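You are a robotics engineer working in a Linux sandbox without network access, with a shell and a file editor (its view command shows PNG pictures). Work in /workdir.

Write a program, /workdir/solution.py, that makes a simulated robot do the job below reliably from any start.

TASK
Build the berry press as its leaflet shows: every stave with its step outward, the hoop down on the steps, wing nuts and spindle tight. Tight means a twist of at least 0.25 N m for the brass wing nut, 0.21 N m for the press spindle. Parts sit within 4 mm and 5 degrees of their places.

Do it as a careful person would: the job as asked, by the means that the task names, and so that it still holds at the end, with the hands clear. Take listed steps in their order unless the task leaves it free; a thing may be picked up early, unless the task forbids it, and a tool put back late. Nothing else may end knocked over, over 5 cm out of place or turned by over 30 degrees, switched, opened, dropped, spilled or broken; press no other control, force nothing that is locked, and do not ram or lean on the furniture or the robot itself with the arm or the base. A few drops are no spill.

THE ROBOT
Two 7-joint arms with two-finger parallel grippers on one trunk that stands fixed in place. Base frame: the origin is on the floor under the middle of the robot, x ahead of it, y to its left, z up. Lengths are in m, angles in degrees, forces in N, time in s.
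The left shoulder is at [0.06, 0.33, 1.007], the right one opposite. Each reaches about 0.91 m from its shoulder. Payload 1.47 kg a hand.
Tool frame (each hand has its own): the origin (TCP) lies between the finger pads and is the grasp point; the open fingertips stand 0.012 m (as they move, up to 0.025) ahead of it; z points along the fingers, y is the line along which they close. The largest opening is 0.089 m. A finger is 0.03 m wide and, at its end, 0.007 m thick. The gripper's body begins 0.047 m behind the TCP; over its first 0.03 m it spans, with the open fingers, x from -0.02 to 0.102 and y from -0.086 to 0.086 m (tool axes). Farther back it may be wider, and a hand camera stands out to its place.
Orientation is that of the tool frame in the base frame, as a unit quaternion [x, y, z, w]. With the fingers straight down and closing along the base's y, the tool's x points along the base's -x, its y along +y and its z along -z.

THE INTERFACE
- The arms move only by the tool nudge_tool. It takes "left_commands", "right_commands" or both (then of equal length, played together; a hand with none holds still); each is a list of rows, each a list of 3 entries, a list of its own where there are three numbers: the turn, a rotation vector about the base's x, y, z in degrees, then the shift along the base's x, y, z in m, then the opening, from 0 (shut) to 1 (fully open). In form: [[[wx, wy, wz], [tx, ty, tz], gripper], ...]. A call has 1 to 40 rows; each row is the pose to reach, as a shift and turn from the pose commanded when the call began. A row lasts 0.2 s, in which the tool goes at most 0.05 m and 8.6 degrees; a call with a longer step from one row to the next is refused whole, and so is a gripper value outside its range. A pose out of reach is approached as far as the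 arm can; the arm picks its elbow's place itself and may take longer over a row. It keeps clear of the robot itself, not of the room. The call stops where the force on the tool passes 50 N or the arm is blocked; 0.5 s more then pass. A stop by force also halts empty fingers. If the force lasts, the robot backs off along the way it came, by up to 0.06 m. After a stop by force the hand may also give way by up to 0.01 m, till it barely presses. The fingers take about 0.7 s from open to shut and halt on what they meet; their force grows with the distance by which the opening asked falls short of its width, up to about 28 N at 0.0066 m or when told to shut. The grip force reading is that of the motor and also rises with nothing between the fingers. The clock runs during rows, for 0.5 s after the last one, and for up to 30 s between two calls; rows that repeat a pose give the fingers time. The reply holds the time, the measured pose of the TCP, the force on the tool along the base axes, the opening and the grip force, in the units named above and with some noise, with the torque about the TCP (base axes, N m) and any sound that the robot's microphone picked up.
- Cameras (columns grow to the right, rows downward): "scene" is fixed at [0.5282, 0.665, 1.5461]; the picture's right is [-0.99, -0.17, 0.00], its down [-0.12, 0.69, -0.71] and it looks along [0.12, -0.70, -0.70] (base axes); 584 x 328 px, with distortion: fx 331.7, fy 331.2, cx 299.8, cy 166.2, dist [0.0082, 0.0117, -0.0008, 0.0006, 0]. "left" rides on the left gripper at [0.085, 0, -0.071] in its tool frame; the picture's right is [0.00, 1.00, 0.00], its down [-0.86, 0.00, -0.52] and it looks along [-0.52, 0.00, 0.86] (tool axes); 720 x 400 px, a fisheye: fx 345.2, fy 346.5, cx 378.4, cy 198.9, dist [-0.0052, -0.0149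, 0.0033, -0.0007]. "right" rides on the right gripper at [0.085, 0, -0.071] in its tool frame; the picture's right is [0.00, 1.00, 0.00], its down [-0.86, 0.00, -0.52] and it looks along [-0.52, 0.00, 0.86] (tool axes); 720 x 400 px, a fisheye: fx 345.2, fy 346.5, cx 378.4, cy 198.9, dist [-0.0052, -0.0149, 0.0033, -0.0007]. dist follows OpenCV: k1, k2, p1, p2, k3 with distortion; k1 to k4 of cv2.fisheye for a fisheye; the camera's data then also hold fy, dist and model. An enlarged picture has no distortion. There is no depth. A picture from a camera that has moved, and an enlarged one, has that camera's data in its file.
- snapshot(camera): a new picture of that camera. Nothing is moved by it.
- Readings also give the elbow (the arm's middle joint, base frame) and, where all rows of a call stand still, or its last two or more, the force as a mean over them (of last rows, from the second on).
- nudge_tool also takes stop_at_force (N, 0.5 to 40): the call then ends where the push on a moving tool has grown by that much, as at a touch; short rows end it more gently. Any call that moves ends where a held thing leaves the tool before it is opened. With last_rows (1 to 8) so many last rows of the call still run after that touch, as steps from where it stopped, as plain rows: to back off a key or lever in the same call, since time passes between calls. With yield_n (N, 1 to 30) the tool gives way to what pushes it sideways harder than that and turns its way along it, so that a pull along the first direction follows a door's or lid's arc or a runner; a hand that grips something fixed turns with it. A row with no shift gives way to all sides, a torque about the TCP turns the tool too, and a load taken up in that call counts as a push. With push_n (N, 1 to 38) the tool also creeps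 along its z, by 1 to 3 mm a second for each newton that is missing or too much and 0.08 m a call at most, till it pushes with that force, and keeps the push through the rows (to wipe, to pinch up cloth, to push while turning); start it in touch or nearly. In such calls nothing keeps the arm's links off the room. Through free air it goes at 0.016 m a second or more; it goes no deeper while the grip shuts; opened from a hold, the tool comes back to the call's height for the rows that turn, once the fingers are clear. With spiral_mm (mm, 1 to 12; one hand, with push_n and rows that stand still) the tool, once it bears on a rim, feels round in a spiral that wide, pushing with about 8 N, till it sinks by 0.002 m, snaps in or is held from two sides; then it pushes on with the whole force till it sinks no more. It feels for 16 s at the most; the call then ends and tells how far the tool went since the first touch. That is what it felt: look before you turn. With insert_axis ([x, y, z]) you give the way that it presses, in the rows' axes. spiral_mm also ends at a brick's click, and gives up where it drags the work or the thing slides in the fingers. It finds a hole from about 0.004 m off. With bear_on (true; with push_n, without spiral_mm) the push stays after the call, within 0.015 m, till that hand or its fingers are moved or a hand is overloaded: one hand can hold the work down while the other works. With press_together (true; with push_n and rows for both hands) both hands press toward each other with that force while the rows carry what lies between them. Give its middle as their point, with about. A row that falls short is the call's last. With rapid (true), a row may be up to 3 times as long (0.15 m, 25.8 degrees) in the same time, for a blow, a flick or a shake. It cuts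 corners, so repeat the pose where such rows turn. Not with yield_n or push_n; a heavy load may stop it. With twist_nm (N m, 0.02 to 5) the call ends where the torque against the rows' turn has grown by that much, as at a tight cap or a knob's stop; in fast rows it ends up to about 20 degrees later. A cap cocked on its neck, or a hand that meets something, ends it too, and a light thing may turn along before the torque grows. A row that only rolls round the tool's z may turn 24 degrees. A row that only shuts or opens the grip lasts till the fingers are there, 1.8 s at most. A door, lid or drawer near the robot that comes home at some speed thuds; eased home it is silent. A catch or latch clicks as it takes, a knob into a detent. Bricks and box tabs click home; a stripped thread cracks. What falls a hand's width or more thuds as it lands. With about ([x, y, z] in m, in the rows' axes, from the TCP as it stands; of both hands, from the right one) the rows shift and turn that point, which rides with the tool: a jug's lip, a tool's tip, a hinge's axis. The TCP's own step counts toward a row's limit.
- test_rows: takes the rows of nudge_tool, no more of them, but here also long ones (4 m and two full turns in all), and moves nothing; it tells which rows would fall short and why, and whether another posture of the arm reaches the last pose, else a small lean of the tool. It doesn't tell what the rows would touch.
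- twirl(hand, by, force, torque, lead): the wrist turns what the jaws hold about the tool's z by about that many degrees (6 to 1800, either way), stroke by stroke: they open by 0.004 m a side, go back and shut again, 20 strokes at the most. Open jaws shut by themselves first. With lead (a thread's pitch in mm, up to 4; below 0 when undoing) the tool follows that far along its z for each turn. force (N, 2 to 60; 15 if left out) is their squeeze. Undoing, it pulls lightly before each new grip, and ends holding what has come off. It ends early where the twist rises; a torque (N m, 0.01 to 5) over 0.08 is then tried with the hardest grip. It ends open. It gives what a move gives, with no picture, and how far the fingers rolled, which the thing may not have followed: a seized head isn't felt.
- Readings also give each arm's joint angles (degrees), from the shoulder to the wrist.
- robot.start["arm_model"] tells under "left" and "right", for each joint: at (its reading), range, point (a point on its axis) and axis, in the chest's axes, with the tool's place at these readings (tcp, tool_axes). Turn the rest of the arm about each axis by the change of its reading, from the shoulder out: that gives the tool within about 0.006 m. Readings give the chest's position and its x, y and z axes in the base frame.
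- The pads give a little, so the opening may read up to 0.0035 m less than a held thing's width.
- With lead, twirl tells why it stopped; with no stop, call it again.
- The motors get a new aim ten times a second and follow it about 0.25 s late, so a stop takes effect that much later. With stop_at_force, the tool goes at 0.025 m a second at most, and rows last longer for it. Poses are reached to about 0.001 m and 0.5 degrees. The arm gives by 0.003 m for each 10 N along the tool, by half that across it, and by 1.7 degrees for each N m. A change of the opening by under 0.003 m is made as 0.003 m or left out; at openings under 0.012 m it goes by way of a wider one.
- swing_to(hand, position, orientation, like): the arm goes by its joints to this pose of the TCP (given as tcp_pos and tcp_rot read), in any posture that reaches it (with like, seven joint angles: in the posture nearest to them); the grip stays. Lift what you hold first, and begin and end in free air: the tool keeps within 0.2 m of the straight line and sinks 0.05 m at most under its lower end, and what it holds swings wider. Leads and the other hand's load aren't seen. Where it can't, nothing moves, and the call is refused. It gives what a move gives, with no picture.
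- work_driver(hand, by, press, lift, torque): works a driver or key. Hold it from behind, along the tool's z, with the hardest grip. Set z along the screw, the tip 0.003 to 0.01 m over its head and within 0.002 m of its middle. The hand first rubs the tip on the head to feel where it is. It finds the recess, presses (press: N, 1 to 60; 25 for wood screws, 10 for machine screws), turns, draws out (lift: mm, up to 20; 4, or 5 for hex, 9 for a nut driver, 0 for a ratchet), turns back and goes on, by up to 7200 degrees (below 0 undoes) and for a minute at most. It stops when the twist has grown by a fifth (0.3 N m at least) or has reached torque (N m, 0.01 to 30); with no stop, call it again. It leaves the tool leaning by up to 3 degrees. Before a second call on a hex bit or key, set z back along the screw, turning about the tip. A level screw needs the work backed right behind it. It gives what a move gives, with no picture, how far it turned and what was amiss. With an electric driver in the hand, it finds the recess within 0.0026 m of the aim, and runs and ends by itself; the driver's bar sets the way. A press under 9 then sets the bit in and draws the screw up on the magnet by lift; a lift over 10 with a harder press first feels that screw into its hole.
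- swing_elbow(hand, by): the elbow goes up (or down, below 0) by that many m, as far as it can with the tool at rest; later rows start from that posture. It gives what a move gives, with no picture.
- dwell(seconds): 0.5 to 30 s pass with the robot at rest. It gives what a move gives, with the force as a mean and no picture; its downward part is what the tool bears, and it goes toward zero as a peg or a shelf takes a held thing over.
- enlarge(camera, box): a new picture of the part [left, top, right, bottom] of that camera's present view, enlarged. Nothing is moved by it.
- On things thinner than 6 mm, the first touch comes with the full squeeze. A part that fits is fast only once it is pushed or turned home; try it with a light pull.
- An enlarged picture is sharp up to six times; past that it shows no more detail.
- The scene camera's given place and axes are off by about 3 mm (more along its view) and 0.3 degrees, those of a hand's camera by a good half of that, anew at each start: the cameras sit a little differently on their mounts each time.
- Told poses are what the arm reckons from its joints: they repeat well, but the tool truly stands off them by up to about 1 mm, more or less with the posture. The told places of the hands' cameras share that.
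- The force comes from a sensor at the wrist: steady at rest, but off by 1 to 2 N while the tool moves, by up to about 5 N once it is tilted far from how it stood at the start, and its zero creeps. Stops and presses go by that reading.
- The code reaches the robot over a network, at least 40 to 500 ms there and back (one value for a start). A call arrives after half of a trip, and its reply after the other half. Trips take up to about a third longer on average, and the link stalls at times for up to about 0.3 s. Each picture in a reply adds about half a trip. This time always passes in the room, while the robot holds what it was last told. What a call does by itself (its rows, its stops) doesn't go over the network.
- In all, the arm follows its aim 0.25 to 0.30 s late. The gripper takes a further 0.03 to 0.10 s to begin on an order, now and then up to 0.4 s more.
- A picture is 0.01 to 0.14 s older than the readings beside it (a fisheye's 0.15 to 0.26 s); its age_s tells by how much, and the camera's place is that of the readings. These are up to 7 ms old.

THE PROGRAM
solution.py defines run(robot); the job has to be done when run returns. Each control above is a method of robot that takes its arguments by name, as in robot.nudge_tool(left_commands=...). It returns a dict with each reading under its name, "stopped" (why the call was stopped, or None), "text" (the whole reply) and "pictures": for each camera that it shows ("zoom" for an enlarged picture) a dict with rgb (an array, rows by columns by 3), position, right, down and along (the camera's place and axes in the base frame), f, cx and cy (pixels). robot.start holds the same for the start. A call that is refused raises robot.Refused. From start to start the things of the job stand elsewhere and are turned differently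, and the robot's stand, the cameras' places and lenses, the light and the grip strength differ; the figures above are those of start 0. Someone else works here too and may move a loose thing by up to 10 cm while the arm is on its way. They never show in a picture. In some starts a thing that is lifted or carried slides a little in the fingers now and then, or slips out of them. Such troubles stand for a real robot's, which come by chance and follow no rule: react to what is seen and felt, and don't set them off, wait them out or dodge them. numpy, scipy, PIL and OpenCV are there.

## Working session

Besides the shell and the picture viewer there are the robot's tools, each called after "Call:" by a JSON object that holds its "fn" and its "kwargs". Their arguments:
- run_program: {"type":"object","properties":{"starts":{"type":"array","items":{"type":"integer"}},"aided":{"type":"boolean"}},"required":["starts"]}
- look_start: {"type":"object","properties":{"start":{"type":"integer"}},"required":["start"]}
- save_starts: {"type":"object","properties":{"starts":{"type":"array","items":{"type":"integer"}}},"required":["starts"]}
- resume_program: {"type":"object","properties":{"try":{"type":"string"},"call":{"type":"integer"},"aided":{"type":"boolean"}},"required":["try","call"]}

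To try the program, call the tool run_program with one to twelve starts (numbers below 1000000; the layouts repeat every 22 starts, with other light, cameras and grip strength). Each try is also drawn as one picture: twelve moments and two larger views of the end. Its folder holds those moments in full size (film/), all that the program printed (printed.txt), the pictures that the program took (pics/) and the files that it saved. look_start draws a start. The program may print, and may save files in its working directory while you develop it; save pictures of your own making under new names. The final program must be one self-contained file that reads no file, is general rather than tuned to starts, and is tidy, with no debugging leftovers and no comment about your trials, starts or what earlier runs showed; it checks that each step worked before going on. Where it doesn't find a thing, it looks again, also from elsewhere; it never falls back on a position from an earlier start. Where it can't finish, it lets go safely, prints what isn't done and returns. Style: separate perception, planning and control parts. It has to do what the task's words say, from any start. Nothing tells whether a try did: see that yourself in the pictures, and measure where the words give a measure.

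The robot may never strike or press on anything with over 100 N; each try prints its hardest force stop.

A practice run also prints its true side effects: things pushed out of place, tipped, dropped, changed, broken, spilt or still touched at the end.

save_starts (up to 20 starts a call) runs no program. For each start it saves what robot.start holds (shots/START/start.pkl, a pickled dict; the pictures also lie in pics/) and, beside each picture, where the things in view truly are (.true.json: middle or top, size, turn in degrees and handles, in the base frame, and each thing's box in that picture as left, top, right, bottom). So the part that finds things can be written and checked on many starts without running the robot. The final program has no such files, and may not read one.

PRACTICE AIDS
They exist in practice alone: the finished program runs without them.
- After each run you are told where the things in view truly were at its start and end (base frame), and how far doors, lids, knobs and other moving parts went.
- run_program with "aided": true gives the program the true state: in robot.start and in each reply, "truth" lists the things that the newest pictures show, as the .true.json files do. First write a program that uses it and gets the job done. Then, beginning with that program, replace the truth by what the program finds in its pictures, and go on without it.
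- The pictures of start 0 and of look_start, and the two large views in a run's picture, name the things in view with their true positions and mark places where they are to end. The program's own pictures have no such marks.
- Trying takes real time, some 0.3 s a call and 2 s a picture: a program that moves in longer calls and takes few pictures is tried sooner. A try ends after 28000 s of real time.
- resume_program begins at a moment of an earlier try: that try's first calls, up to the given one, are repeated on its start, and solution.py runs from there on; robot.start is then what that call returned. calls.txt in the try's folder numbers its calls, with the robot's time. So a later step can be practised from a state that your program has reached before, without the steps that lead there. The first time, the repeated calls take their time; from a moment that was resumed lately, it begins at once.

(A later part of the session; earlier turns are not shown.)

View /workdir/tmp/m.png

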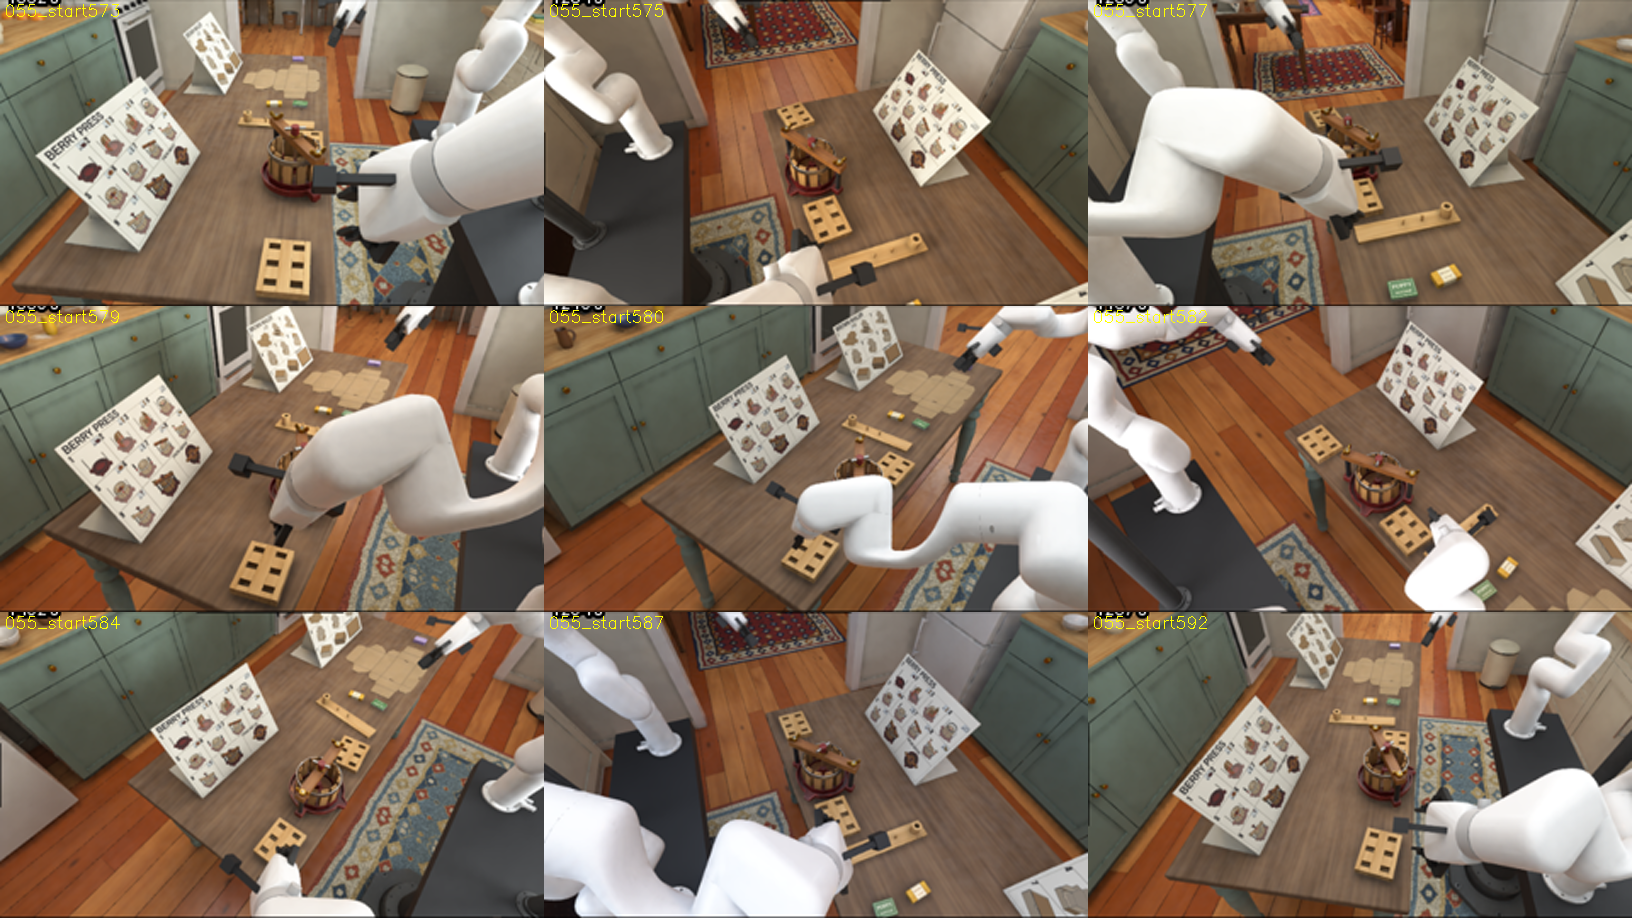

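View /workdir/runs/055_start573/film.png

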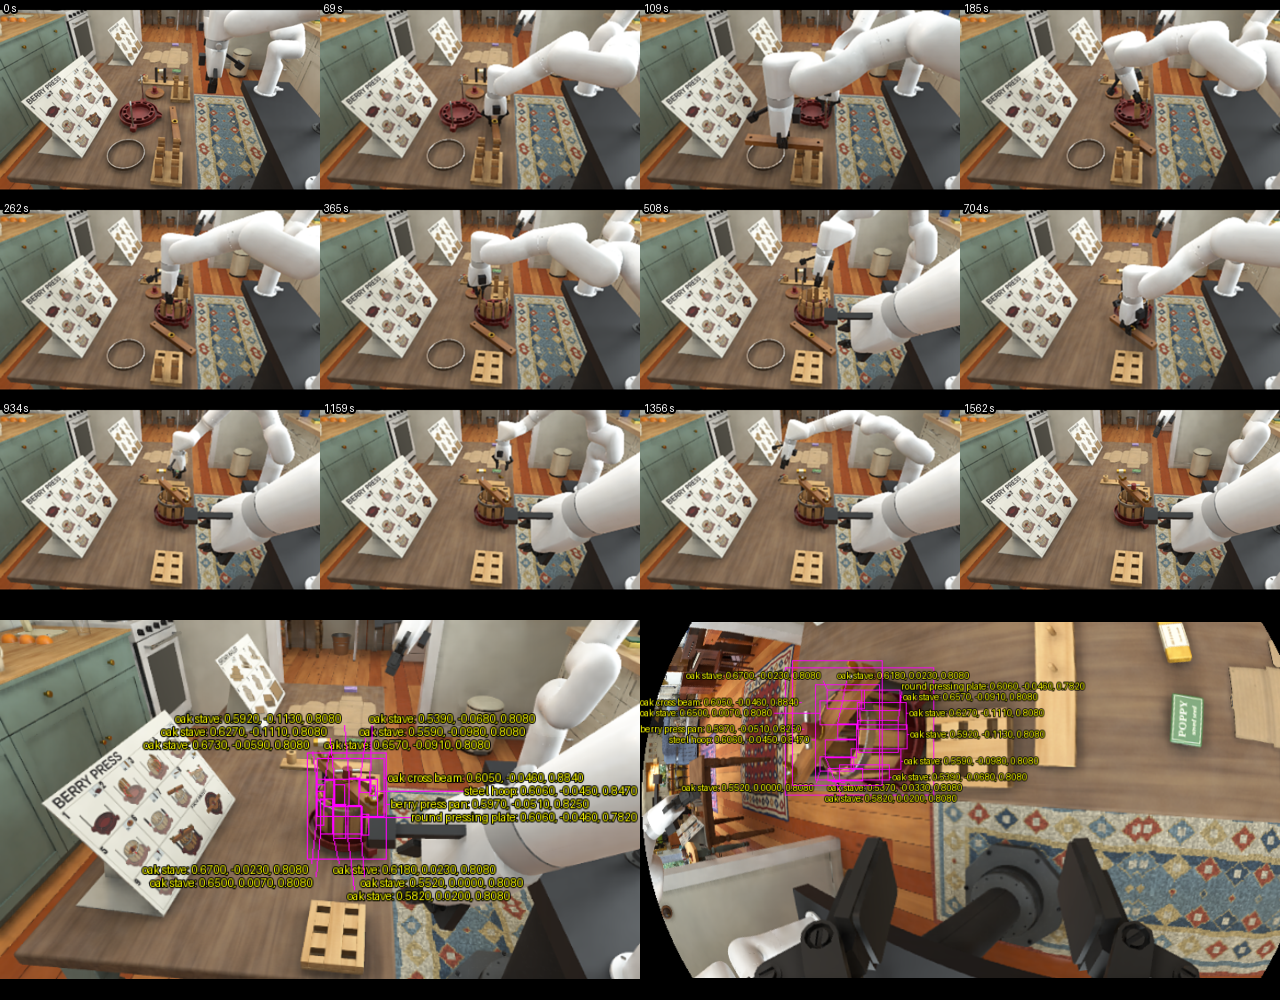

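```bash
cd /workdir && cmp solution.py tmp/solution_055.py && echo same && wc -l solution.py && ls && ls -d tries/* 2>/dev/null | tail -12
```

```text
same
2446 solution.py
build.sh
dev
log.txt
mont.py
pics
runs
shots
solution.py
src
start0
tmp
```

Call:
{"fn": "run_program", "kwargs": {"starts": [594,598,603,605,607,610,611,612,613]}}

```text
start 594: the program ran to its end; ended at 1398 s after 572 calls; force stops 0; side effects: none; picture: runs/056_start594/film.png
truly, at the start (base frame, m): berry press pan middle [0.757, -0.015, 0.825], turned -93.0 degrees; oak stave middle [0.563, 0.325, 0.8], turned 1.0 degrees; oak stave middle [0.563, 0.277, 0.8], turned 1.0 degrees; oak stave middle [0.564, 0.229, 0.8], turned 1.0 degrees; oak stave middle [0.619, 0.326, 0.8], turned 1.0 degrees; oak stave middle [0.619, 0.278, 0.8], turned 1.0 degrees; oak stave middle [0.62, 0.23, 0.8], turned 1.0 degrees; oak stave middle [0.536, -0.177, 0.8], turned -180.0 degrees; oak stave middle [0.536, -0.225, 0.8], turned -180.0 degrees; oak stave middle [0.536, -0.273, 0.8], turned -180.0 degrees; oak stave middle [0.592, -0.177, 0.8], turned -180.0 degrees; oak stave middle [0.592, -0.225, 0.8], turned -180.0 degrees; oak stave middle [0.592, -0.273, 0.8], turned -180.0 degrees; steel hoop middle [0.772, 0.246, 0.748], turned -24.0 degrees; round pressing plate middle [0.739, -0.238, 0.766], turned -9.0 degrees; oak cross beam middle [0.566, 0.034, 0.754], turned -73.0 degrees
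truly, at the end (base frame, m): berry press pan middle [0.59, -0.049, 0.825], turned -63.0 degrees; oak stave middle [0.667, -0.031, 0.808], turned -78.0 degrees; oak stave middle [0.62, 0.021, 0.808], turned -18.0 degrees; oak stave middle [0.553, 0.007, 0.808], turned 43.0 degrees; oak stave middle [0.533, -0.024, 0.808], turned 72.0 degrees; oak stave middle [0.65, 0.001, 0.808], turned -48.0 degrees; oak stave middle [0.585, 0.023, 0.808], turned 12.0 degrees; oak stave middle [0.645, -0.097, 0.808], turned -138.0 degrees; oak stave middle [0.665, -0.067, 0.808], turned -108.0 degrees; oak stave middle [0.547, -0.092, 0.808], turned 132.0 degrees; oak stave middle [0.531, -0.059, 0.808], turned 102.0 degrees; oak stave middle [0.613, -0.113, 0.808], turned -168.0 degrees; oak stave middle [0.577, -0.111, 0.808], turned 162.0 degrees; steel hoop middle [0.6, -0.046, 0.847], turned -59.0 degrees; round pressing plate middle [0.6, -0.045, 0.782], turned 43.0 degrees; oak cross beam middle [0.6, -0.046, 0.884], turned -63.0 degrees
Setback: the fingers did not get round the wing nut.
Setback: the fingers did not get round the wing nut.
Setback: the wing nut needs another grasp.
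The berry press is built.

start 598: the program ran to its end; ended at 1336 s after 576 calls; force stops 0; side effects: none; picture: runs/056_start598/film.png
truly, at the start (base frame, m): berry press pan middle [0.709, 0.093, 0.825], turned -90.0 degrees; oak stave middle [0.588, 0.417, 0.8], turned -11.0 degrees; oak stave middle [0.579, 0.369, 0.8], turned -11.0 degrees; oak stave middle [0.57, 0.322, 0.8], turned -11.0 degrees; oak stave middle [0.643, 0.406, 0.8], turned -11.0 degrees; oak stave middle [0.634, 0.359, 0.8], turned -11.0 degrees; oak stave middle [0.625, 0.312, 0.8], turned -11.0 degrees; oak stave middle [0.586, -0.082, 0.8], turned 178.0 degrees; oak stave middle [0.585, -0.13, 0.8], turned 178.0 degrees; oak stave middle [0.583, -0.178, 0.8], turned 178.0 degrees; oak stave middle [0.642, -0.084, 0.8], turned 178.0 degrees; oak stave middle [0.641, -0.132, 0.8], turned 178.0 degrees; oak stave middle [0.639, -0.18, 0.8], turned 178.0 degrees; steel hoop middle [0.781, 0.331, 0.748], turned -105.0 degrees; round pressing plate middle [0.788, -0.137, 0.766], turned 91.0 degrees; oak cross beam middle [0.545, 0.117, 0.754], turned -95.0 degrees
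truly, at the end (base frame, m): berry press pan middle [0.598, 0.062, 0.825], turned -62.0 degrees; oak stave middle [0.674, 0.082, 0.808], turned -77.0 degrees; oak stave middle [0.626, 0.133, 0.808], turned -17.0 degrees; oak stave middle [0.559, 0.117, 0.808], turned 43.0 degrees; oak stave middle [0.54, 0.086, 0.808], turned 73.0 degrees; oak stave middle [0.657, 0.114, 0.808], turned -47.0 degrees; oak stave middle [0.591, 0.134, 0.808], turned 13.0 degrees; oak stave middle [0.539, 0.05, 0.808], turned 104.0 degrees; oak stave middle [0.622, -0.001, 0.808], turned -167.0 degrees; oak stave middle [0.587, 0.0, 0.808], turned 163.0 degrees; oak stave middle [0.654, 0.016, 0.808], turned -137.0 degrees; oak stave middle [0.673, 0.047, 0.808], turned -107.0 degrees; oak stave middle [0.556, 0.019, 0.808], turned 134.0 degrees; steel hoop middle [0.607, 0.068, 0.847], turned -167.0 degrees; round pressing plate middle [0.606, 0.066, 0.782], turned 97.0 degrees; oak cross beam middle [0.607, 0.066, 0.884], turned -62.0 degrees
Setback: the wing nut slipped out of the fingers.
The berry press is built.

start 603: the program ran to its end; ended at 1242 s after 569 calls; force stops 0; side effects: none; picture: runs/056_start603/film.png
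truly, at the start (base frame, m): berry press pan middle [0.705, 0.022, 0.825], turned -89.0 degrees; oak stave middle [0.548, 0.296, 0.8], turned -2.0 degrees; oak stave middle [0.546, 0.248, 0.8], turned -2.0 degrees; oak stave middle [0.545, 0.2, 0.8], turned -2.0 degrees; oak stave middle [0.604, 0.294, 0.8], turned -2.0 degrees; oak stave middle [0.602, 0.246, 0.8], turned -2.0 degrees; oak stave middle [0.601, 0.198, 0.8], turned -2.0 degrees; oak stave middle [0.565, -0.188, 0.8], turned -172.0 degrees; oak stave middle [0.572, -0.236, 0.8], turned -172.0 degrees; oak stave middle [0.578, -0.283, 0.8], turned -172.0 degrees; oak stave middle [0.621, -0.18, 0.8], turned -172.0 degrees; oak stave middle [0.627, -0.228, 0.8], turned -172.0 degrees; oak stave middle [0.634, -0.275, 0.8], turned -172.0 degrees; steel hoop middle [0.727, 0.28, 0.748], turned 2.0 degrees; round pressing plate middle [0.772, -0.196, 0.766], turned -92.0 degrees; oak cross beam middle [0.542, 0.018, 0.754], turned -89.0 degrees
truly, at the end (base frame, m): berry press pan middle [0.599, -0.05, 0.825], turned -50.0 degrees; oak stave middle [0.668, -0.014, 0.808], turned -64.0 degrees; oak stave middle [0.611, 0.025, 0.808], turned -5.0 degrees; oak stave middle [0.549, -0.005, 0.808], turned 56.0 degrees; oak stave middle [0.537, -0.038, 0.808], turned 85.0 degrees; oak stave middle [0.645, 0.013, 0.808], turned -35.0 degrees; oak stave middle [0.576, 0.019, 0.808], turned 26.0 degrees; oak stave middle [0.663, -0.083, 0.808], turned -125.0 degrees; oak stave middle [0.675, -0.049, 0.808], turned -94.0 degrees; oak stave middle [0.566, -0.101, 0.808], turned 145.0 degrees; oak stave middle [0.543, -0.074, 0.808], turned 116.0 degrees; oak stave middle [0.635, -0.107, 0.808], turned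 -154.0 degrees; oak stave middle [0.6, -0.113, 0.808], turned 176.0 degrees; steel hoop middle [0.606, -0.044, 0.847], turned -18.0 degrees; round pressing plate middle [0.606, -0.044, 0.782], turned -67.0 degrees; oak cross beam middle [0.606, -0.044, 0.884], turned -49.0 degrees
Setback: the fingers did not get round the wing nut.
The berry press is built.

start 605: the program ran to its end; ended at 1487 s after 579 calls; force stops 0; side effects: none; picture: runs/056_start605/film.png
truly, at the start (base frame, m): berry press pan middle [0.751, 0.102, 0.825], turned -91.0 degrees; oak stave middle [0.561, 0.401, 0.8], turned -12.0 degrees; oak stave middle [0.551, 0.354, 0.8], turned -12.0 degrees; oak stave middle [0.541, 0.307, 0.8], turned -12.0 degrees; oak stave middle [0.616, 0.39, 0.8], turned -12.0 degrees; oak stave middle [0.606, 0.343, 0.8], turned -12.0 degrees; oak stave middle [0.596, 0.296, 0.8], turned -12.0 degrees; oak stave middle [0.549, -0.088, 0.8], turned 173.0 degrees; oak stave middle [0.543, -0.136, 0.8], turned 173.0 degrees; oak stave middle [0.537, -0.183, 0.8], turned 173.0 degrees; oak stave middle [0.604, -0.095, 0.8], turned 173.0 degrees; oak stave middle [0.598, -0.143, 0.8], turned 173.0 degrees; oak stave middle [0.592, -0.19, 0.8], turned 173.0 degrees; steel hoop middle [0.783, 0.356, 0.748], turned 61.0 degrees; round pressing plate middle [0.729, -0.157, 0.766], turned -7.0 degrees; oak cross beam middle [0.568, 0.085, 0.754], turned -85.0 degrees
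truly, at the end (base frame, m): berry press pan middle [0.605, 0.034, 0.825], turned -65.0 degrees; oak stave middle [0.682, 0.051, 0.808], turned -79.0 degrees; oak stave middle [0.637, 0.103, 0.808], turned -18.0 degrees; oak stave middle [0.569, 0.091, 0.809], turned 41.0 degrees; oak stave middle [0.548, 0.061, 0.808], turned 70.0 degrees; oak stave middle [0.666, 0.083, 0.808], turned -49.0 degrees; oak stave middle [0.601, 0.106, 0.809], turned 11.0 degrees; oak stave middle [0.679, 0.015, 0.808], turned -109.0 degrees; oak stave middle [0.626, -0.03, 0.808], turned -169.0 degrees; oak stave middle [0.561, -0.007, 0.808], turned 131.0 degrees; oak stave middle [0.546, 0.025, 0.808], turned 100.0 degrees; oak stave middle [0.659, -0.014, 0.808], turned -139.0 degrees; oak stave middle [0.59, -0.027, 0.808], turned 160.0 degrees; steel hoop middle [0.614, 0.037, 0.847], turned 58.0 degrees; round pressing plate middle [0.614, 0.038, 0.782], turned -14.0 degrees; oak cross beam middle [0.614, 0.038, 0.884], turned -65.0 degrees
Setback: the beam is not where it was.
The berry press is built.

start 607: the program ran to its end; ended at 1293 s after 554 calls; force stops 0; side effects: none; picture: runs/056_start607/film.png
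truly, at the start (base frame, m): berry press pan middle [0.766, 0.088, 0.825], turned -89.0 degrees; oak stave middle [0.574, 0.384, 0.8], turned -15.0 degrees; oak stave middle [0.561, 0.338, 0.8], turned -15.0 degrees; oak stave middle [0.549, 0.291, 0.8], turned -15.0 degrees; oak stave middle [0.628, 0.369, 0.8], turned -15.0 degrees; oak stave middle [0.615, 0.323, 0.8], turned -15.0 degrees; oak stave middle [0.603, 0.276, 0.8], turned -15.0 degrees; oak stave middle [0.561, -0.114, 0.8], turned -179.0 degrees; oak stave middle [0.561, -0.162, 0.8], turned -179.0 degrees; oak stave middle [0.562, -0.21, 0.8], turned -179.0 degrees; oak stave middle [0.617, -0.113, 0.8], turned -179.0 degrees; oak stave middle [0.617, -0.161, 0.8], turned -179.0 degrees; oak stave middle [0.618, -0.209, 0.8], turned -179.0 degrees; steel hoop middle [0.757, 0.366, 0.748], turned 95.0 degrees; round pressing plate middle [0.751, -0.152, 0.766], turned 12.0 degrees; oak cross beam middle [0.607, 0.083, 0.754], turned -87.0 degrees
truly, at the end (base frame, m): berry press pan middle [0.597, 0.024, 0.825], turned -63.0 degrees; oak stave middle [0.673, 0.043, 0.808], turned -78.0 degrees; oak stave middle [0.627, 0.095, 0.808], turned -18.0 degrees; oak stave middle [0.56, 0.08, 0.808], turned 42.0 degrees; oak stave middle [0.54, 0.05, 0.808], turned 72.0 degrees; oak stave middle [0.657, 0.075, 0.808], turned -48.0 degrees; oak stave middle [0.591, 0.096, 0.808], turned 12.0 degrees; oak stave middle [0.672, 0.007, 0.808], turned -107.0 degrees; oak stave middle [0.62, -0.039, 0.808], turned -168.0 degrees; oak stave middle [0.554, -0.018, 0.808], turned 132.0 degrees; oak stave middle [0.538, 0.014, 0.808], turned 102.0 degrees; oak stave middle [0.652, -0.023, 0.808], turned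 -138.0 degrees; oak stave middle [0.584, -0.037, 0.808], turned 162.0 degrees; steel hoop middle [0.605, 0.028, 0.847], turned 72.0 degrees; round pressing plate middle [0.607, 0.03, 0.782], turned 100.0 degrees; oak cross beam middle [0.606, 0.028, 0.884], turned -63.0 degrees
Setback: the beam slipped out of the fingers.
The berry press is built.

start 610: the program ran to its end; ended at 1334 s after 593 calls; force stops 0; side effects: none; picture: runs/056_start610/film.png
truly, at the start (base frame, m): berry press pan middle [0.752, -0.051, 0.825], turned 8.0 degrees; oak stave middle [0.562, 0.239, 0.8], turned -5.0 degrees; oak stave middle [0.558, 0.192, 0.8], turned -5.0 degrees; oak stave middle [0.553, 0.144, 0.8], turned -5.0 degrees; oak stave middle [0.618, 0.234, 0.8], turned -5.0 degrees; oak stave middle [0.614, 0.186, 0.8], turned -5.0 degrees; oak stave middle [0.609, 0.139, 0.8], turned -5.0 degrees; oak stave middle [0.558, -0.226, 0.8], turned -174.0 degrees; oak stave middle [0.563, -0.274, 0.8], turned -174.0 degrees; oak stave middle [0.569, -0.321, 0.8], turned -174.0 degrees; oak stave middle [0.613, -0.22, 0.8], turned -174.0 degrees; oak stave middle [0.619, -0.268, 0.8], turned -174.0 degrees; oak stave middle [0.624, -0.315, 0.8], turned -174.0 degrees; steel hoop middle [0.838, 0.233, 0.748], turned 173.0 degrees; round pressing plate middle [0.751, -0.266, 0.766], turned -84.0 degrees; oak cross beam middle [0.544, -0.047, 0.754], turned -91.0 degrees
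truly, at the end (base frame, m): berry press pan middle [0.591, -0.088, 0.825], turned -46.0 degrees; oak stave middle [0.562, -0.141, 0.808], turned 149.0 degrees; oak stave middle [0.599, -0.012, 0.808], turned -1.0 degrees; oak stave middle [0.539, -0.046, 0.808], turned 59.0 degrees; oak stave middle [0.659, -0.048, 0.808], turned -61.0 degrees; oak stave middle [0.634, -0.022, 0.808], turned -31.0 degrees; oak stave middle [0.564, -0.021, 0.808], turned 29.0 degrees; oak stave middle [0.538, -0.115, 0.808], turned 119.0 degrees; oak stave middle [0.631, -0.142, 0.808], turned -151.0 degrees; oak stave middle [0.597, -0.151, 0.808], turned 179.0 degrees; oak stave middle [0.529, -0.08, 0.808], turned 89.0 degrees; oak stave middle [0.658, -0.117, 0.808], turned -122.0 degrees; oak stave middle [0.667, -0.083, 0.808], turned -91.0 degrees; steel hoop middle [0.598, -0.081, 0.847], turned 153.0 degrees; round pressing plate middle [0.599, -0.081, 0.782], turned -6.0 degrees; oak cross beam middle [0.598, -0.082, 0.884], turned -46.0 degrees
The berry press is built.

start 611: the program ran to its end; ended at 1531 s after 559 calls; force stops 0; side effects: none; picture: runs/056_start611/film.png
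truly, at the start (base frame, m): berry press pan middle [0.744, 0.105, 0.825], turned -99.0 degrees; oak stave middle [0.598, 0.405, 0.8], turned -2.0 degrees; oak stave middle [0.597, 0.357, 0.8], turned -2.0 degrees; oak stave middle [0.595, 0.309, 0.8], turned -2.0 degrees; oak stave middle [0.654, 0.404, 0.8], turned -2.0 degrees; oak stave middle [0.653, 0.356, 0.8], turned -2.0 degrees; oak stave middle [0.651, 0.308, 0.8], turned -2.0 degrees; oak stave middle [0.543, -0.082, 0.8], turned -179.0 degrees; oak stave middle [0.544, -0.13, 0.8], turned -179.0 degrees; oak stave middle [0.545, -0.178, 0.8], turned -179.0 degrees; oak stave middle [0.599, -0.08, 0.8], turned -179.0 degrees; oak stave middle [0.6, -0.128, 0.8], turned -179.0 degrees; oak stave middle [0.601, -0.176, 0.8], turned -179.0 degrees; steel hoop middle [0.892, 0.354, 0.748], turned 97.0 degrees; round pressing plate middle [0.773, -0.124, 0.766], turned 98.0 degrees; oak cross beam middle [0.576, 0.116, 0.754], turned -87.0 degrees
truly, at the end (base frame, m): berry press pan middle [0.591, 0.055, 0.825], turned -60.0 degrees; oak stave middle [0.532, 0.078, 0.808], turned 75.0 degrees; oak stave middle [0.648, 0.109, 0.808], turned -44.0 degrees; oak stave middle [0.581, 0.127, 0.808], turned 15.0 degrees; oak stave middle [0.667, 0.078, 0.808], turned -75.0 degrees; oak stave middle [0.617, 0.127, 0.808], turned -15.0 degrees; oak stave middle [0.55, 0.109, 0.808], turned 45.0 degrees; oak stave middle [0.649, 0.011, 0.808], turned -135.0 degrees; oak stave middle [0.667, 0.042, 0.808], turned -105.0 degrees; oak stave middle [0.551, 0.011, 0.808], turned 135.0 degrees; oak stave middle [0.533, 0.042, 0.808], turned 105.0 degrees; oak stave middle [0.618, -0.006, 0.808], turned -165.0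 degrees; oak stave middle [0.582, -0.007, 0.808], turned 165.0 degrees; steel hoop middle [0.6, 0.061, 0.847], turned -20.0 degrees; round pressing plate middle [0.599, 0.06, 0.782], turned 14.0 degrees; oak cross beam middle [0.6, 0.061, 0.884], turned -60.0 degrees
Setback: the hoop needs another grasp.
Setback: the tube needs another grasp.
The berry press is built.

start 612: the program ran to its end; ended at 1327 s after 552 calls; force stops 0; side effects: none; picture: runs/056_start612/film.png
truly, at the start (base frame, m): berry press pan middle [0.72, 0.102, 0.825], turned -91.0 degrees; oak stave middle [0.555, 0.422, 0.8], turned -6.0 degrees; oak stave middle [0.55, 0.374, 0.8], turned -6.0 degrees; oak stave middle [0.545, 0.327, 0.8], turned -6.0 degrees; oak stave middle [0.611, 0.417, 0.8], turned -6.0 degrees; oak stave middle [0.606, 0.369, 0.8], turned -6.0 degrees; oak stave middle [0.601, 0.321, 0.8], turned -6.0 degrees; oak stave middle [0.565, -0.092, 0.8], turned 178.0 degrees; oak stave middle [0.564, -0.14, 0.8], turned 178.0 degrees; oak stave middle [0.562, -0.188, 0.8], turned 178.0 degrees; oak stave middle [0.621, -0.094, 0.8], turned 178.0 degrees; oak stave middle [0.62, -0.142, 0.8], turned 178.0 degrees; oak stave middle [0.618, -0.19, 0.8], turned 178.0 degrees; steel hoop middle [0.768, 0.359, 0.748], turned -34.0 degrees; round pressing plate middle [0.737, -0.107, 0.766], turned 176.0 degrees; oak cross beam middle [0.551, 0.099, 0.754], turned -80.0 degrees
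truly, at the end (base frame, m): berry press pan middle [0.598, 0.062, 0.825], turned -59.0 degrees; oak stave middle [0.672, 0.086, 0.808], turned -74.0 degrees; oak stave middle [0.623, 0.134, 0.808], turned -14.0 degrees; oak stave middle [0.556, 0.114, 0.808], turned 46.0 degrees; oak stave middle [0.539, 0.083, 0.808], turned 76.0 degrees; oak stave middle [0.654, 0.116, 0.808], turned -44.0 degrees; oak stave middle [0.587, 0.133, 0.808], turned 16.0 degrees; oak stave middle [0.656, 0.019, 0.808], turned -134.0 degrees; oak stave middle [0.673, 0.05, 0.808], turned -104.0 degrees; oak stave middle [0.558, 0.016, 0.808], turned 136.0 degrees; oak stave middle [0.54, 0.047, 0.808], turned 106.0 degrees; oak stave middle [0.626, 0.0, 0.808], turned -164.0 degrees; oak stave middle [0.59, -0.001, 0.808], turned 166.0 degrees; steel hoop middle [0.605, 0.066, 0.847], turned -44.0 degrees; round pressing plate middle [0.605, 0.065, 0.782], turned -134.0 degrees; oak cross beam middle [0.607, 0.067, 0.884], turned -59.0 degrees
The berry press is built.

start 613: the program ran to its end; ended at 1304 s after 541 calls; force stops 0; side effects: none; picture: runs/056_start613/film.png
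truly, at the start (base frame, m): berry press pan middle [0.756, -0.013, 0.825], turned -89.0 degrees; oak stave middle [0.568, 0.296, 0.8], turned 1.0 degrees; oak stave middle [0.569, 0.248, 0.8], turned 1.0 degrees; oak stave middle [0.57, 0.2, 0.8], turned 1.0 degrees; oak stave middle [0.624, 0.297, 0.8], turned 1.0 degrees; oak stave middle [0.625, 0.249, 0.8], turned 1.0 degrees; oak stave middle [0.626, 0.201, 0.8], turned 1.0 degrees; oak stave middle [0.558, -0.188, 0.8], turned -178.0 degrees; oak stave middle [0.56, -0.236, 0.8], turned -178.0 degrees; oak stave middle [0.562, -0.284, 0.8], turned -178.0 degrees; oak stave middle [0.614, -0.186, 0.8], turned -178.0 degrees; oak stave middle [0.616, -0.234, 0.8], turned -178.0 degrees; oak stave middle [0.618, -0.282, 0.8], turned -178.0 degrees; steel hoop middle [0.752, 0.245, 0.748], turned -93.0 degrees; round pressing plate middle [0.848, -0.227, 0.766], turned -6.0 degrees; oak cross beam middle [0.553, 0.007, 0.754], turned -83.0 degrees
truly, at the end (base frame, m): berry press pan middle [0.596, -0.056, 0.825], turned -54.0 degrees; oak stave middle [0.669, -0.026, 0.808], turned -69.0 degrees; oak stave middle [0.648, 0.003, 0.808], turned -39.0 degrees; oak stave middle [0.55, -0.007, 0.808], turned 51.0 degrees; oak stave middle [0.536, -0.04, 0.808], turned 82.0 degrees; oak stave middle [0.615, 0.018, 0.808], turned -9.0 degrees; oak stave middle [0.579, 0.014, 0.808], turned 21.0 degrees; oak stave middle [0.658, -0.094, 0.808], turned -129.0 degrees; oak stave middle [0.673, -0.061, 0.808], turned -99.0 degrees; oak stave middle [0.561, -0.105, 0.808], turned 141.0 degrees; oak stave middle [0.54, -0.076, 0.808], turned 111.0 degrees; oak stave middle [0.629, -0.115, 0.808], turned -159.0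 degrees; oak stave middle [0.594, -0.119, 0.808], turned 171.0 degrees; steel hoop middle [0.604, -0.051, 0.847], turned -114.0 degrees; round pressing plate middle [0.604, -0.05, 0.782], turned 65.0 degrees; oak cross beam middle [0.604, -0.051, 0.884], turned -54.0 degrees
Setback: the wing nut needs another grasp.
The berry press is built.
```

```bash
cd /workdir && cat dev/last.py && python dev/last.py -1 056 && ls runs/056_start594 runs/056_start594/film && ls runs/056_start594/pics | tail -8
```

```text
import sys,glob,os,re
from PIL import Image, ImageDraw
runs=sorted(sum((glob.glob(f'runs/{p}*') for p in sys.argv[2:]),[]))
which=int(sys.argv[1]); S=480; C=3
im=Image.new('RGB',(S*C,S*((len(runs)+C-1)//C)))
for k,r in enumerate(runs):
    pics=sorted(glob.glob(r+'/pics/*_zoom.png'),key=lambda p:int(os.path.basename(p).split('_')[0]))
    t=Image.open(pics[which]).convert('RGB').resize((S,S),Image.LANCZOS)
    ImageDraw.Draw(t).text((4,4),os.path.basename(r),fill='yellow')
    im.paste(t,(S*(k%C),S*(k//C)))
im.save('tmp/m.png')
runs/056_start594:
calls.txt
film
film.png
pics
printed.txt
solution.py

runs/056_start594/film:
00_0s.png
01_66s.png
02_107s.png
03_155s.png
04_225s.png
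05_314s.png
06_497s.png
07_688s.png
08_895s.png
09_1063s.png
10_1244s.png
11_1398s.png
578_zoom.json
578_zoom.png
579_zoom.json
579_zoom.png
626_zoom.json
626_zoom.png
627_zoom.json
627_zoom.png
```

View /workdir/tmp/m.png

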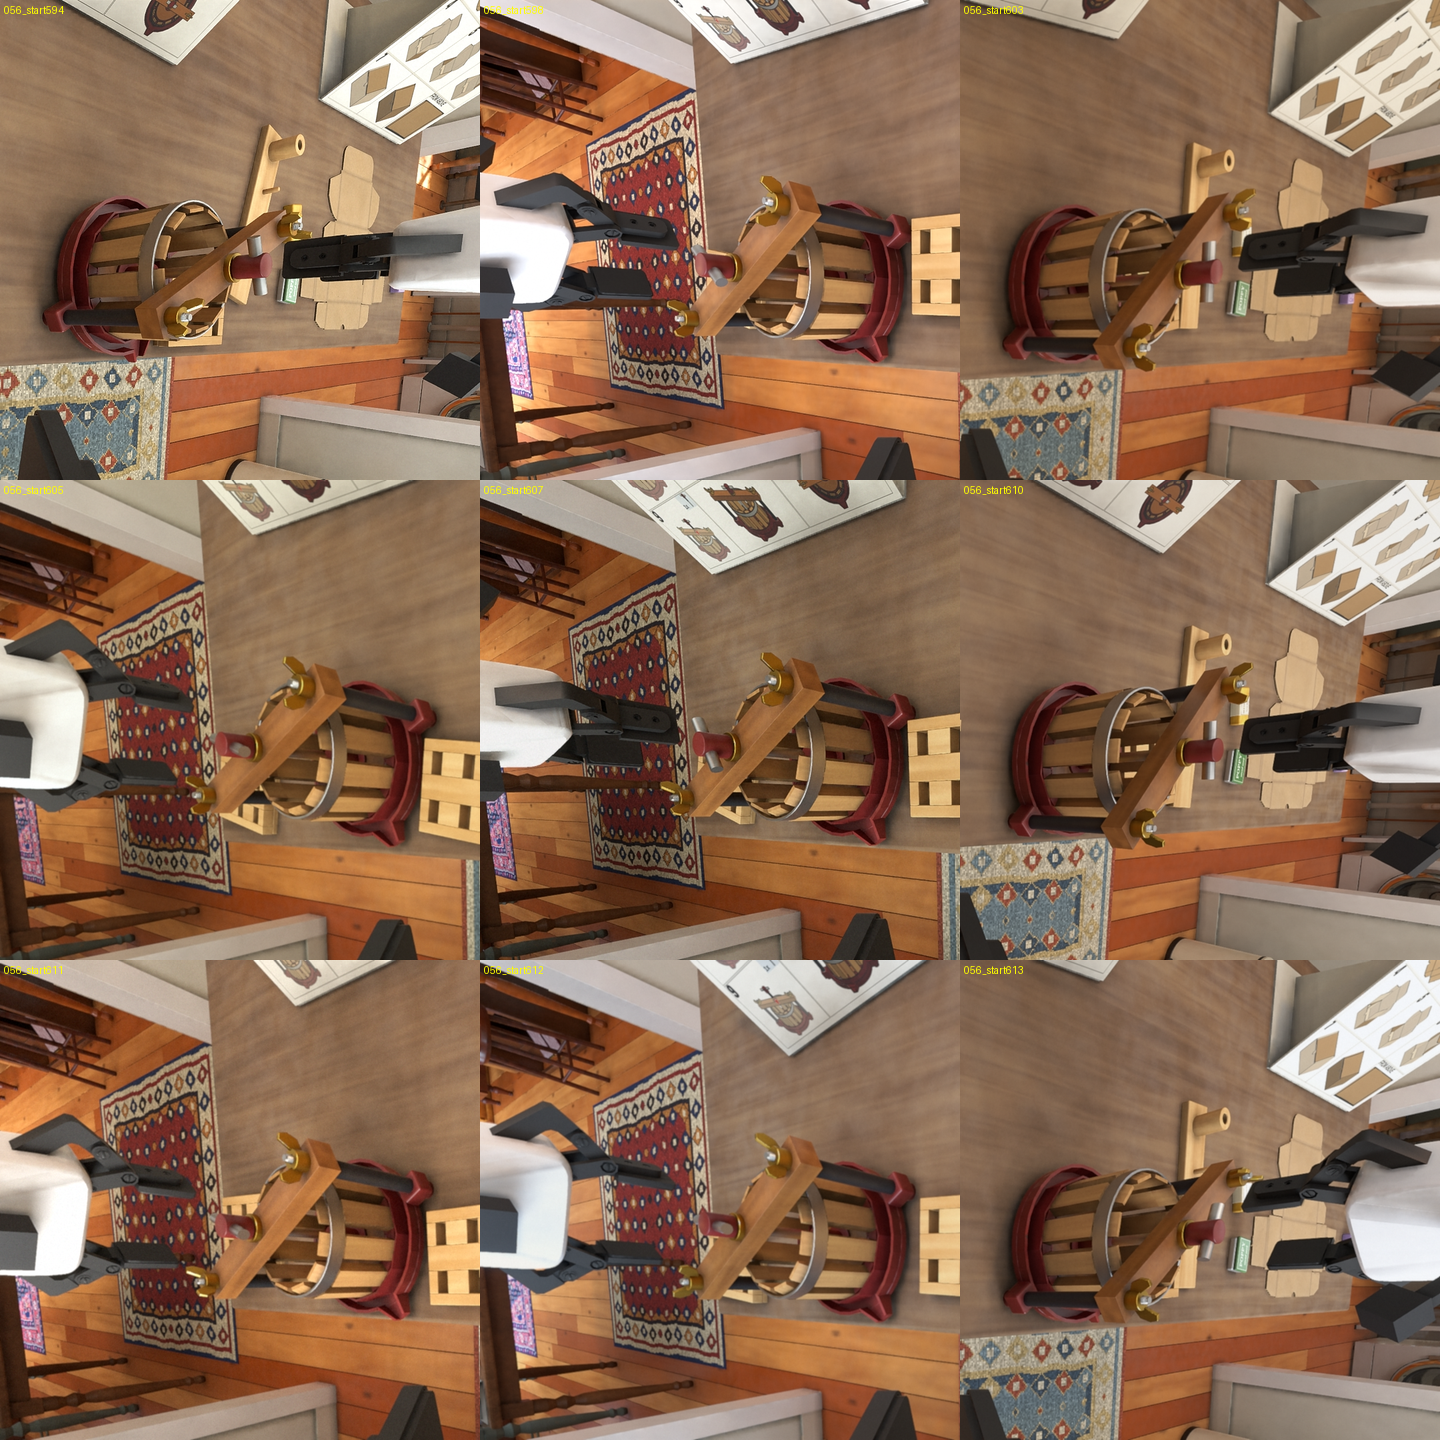

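```bash
cd /workdir && for d in runs/056_*; do echo "== $d"; cat $d/printed.txt; done; cmp runs/056_start594/solution.py solution.py && echo same; tail -25 runs/056_start594/calls.txt | cut -c1-220
```

```text
== runs/056_start594
Setback: the fingers did not get round the wing nut.
Setback: the fingers did not get round the wing nut.
Setback: the wing nut needs another grasp.
The berry press is built.
== runs/056_start598
Setback: the wing nut slipped out of the fingers.
The berry press is built.
== runs/056_start603
Setback: the fingers did not get round the wing nut.
The berry press is built.
== runs/056_start605
Setback: the beam is not where it was.
The berry press is built.
== runs/056_start607
Setback: the beam slipped out of the fingers.
The berry press is built.
== runs/056_start610
The berry press is built.
== runs/056_start611
Setback: the hoop needs another grasp.
Setback: the tube needs another grasp.
The berry press is built.
== runs/056_start612
The berry press is built.
== runs/056_start613
Setback: the wing nut needs another grasp.
The berry press is built.
same
548 1340.9 s nudge_tool
549 1342.0 s nudge_tool
550 1344.0 s nudge_tool
551 1348.9 s nudge_tool
552 1350.5 s nudge_tool
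553 1354.7 s nudge_tool
554 1355.9 s nudge_tool
555 1357.5 s nudge_tool
556 1366.7 s nudge_tool
557 1368.7 s nudge_tool
558 1372.9 s nudge_tool
559 1374.0 s nudge_tool
560 1376.6 s nudge_tool
561 1378.0 s nudge_tool
562 1379.8 s nudge_tool
563 1380.8 s nudge_tool
564 1381.8 s nudge_tool
565 1382.7 s nudge_tool
566 1383.7 s nudge_tool
567 1385.2 s nudge_tool
568 1387.0 s nudge_tool
569 1387.3 s enlarge
570 1387.7 s enlarge
571 1396.2 s nudge_tool
572 1398.2 s nudge_tool
```

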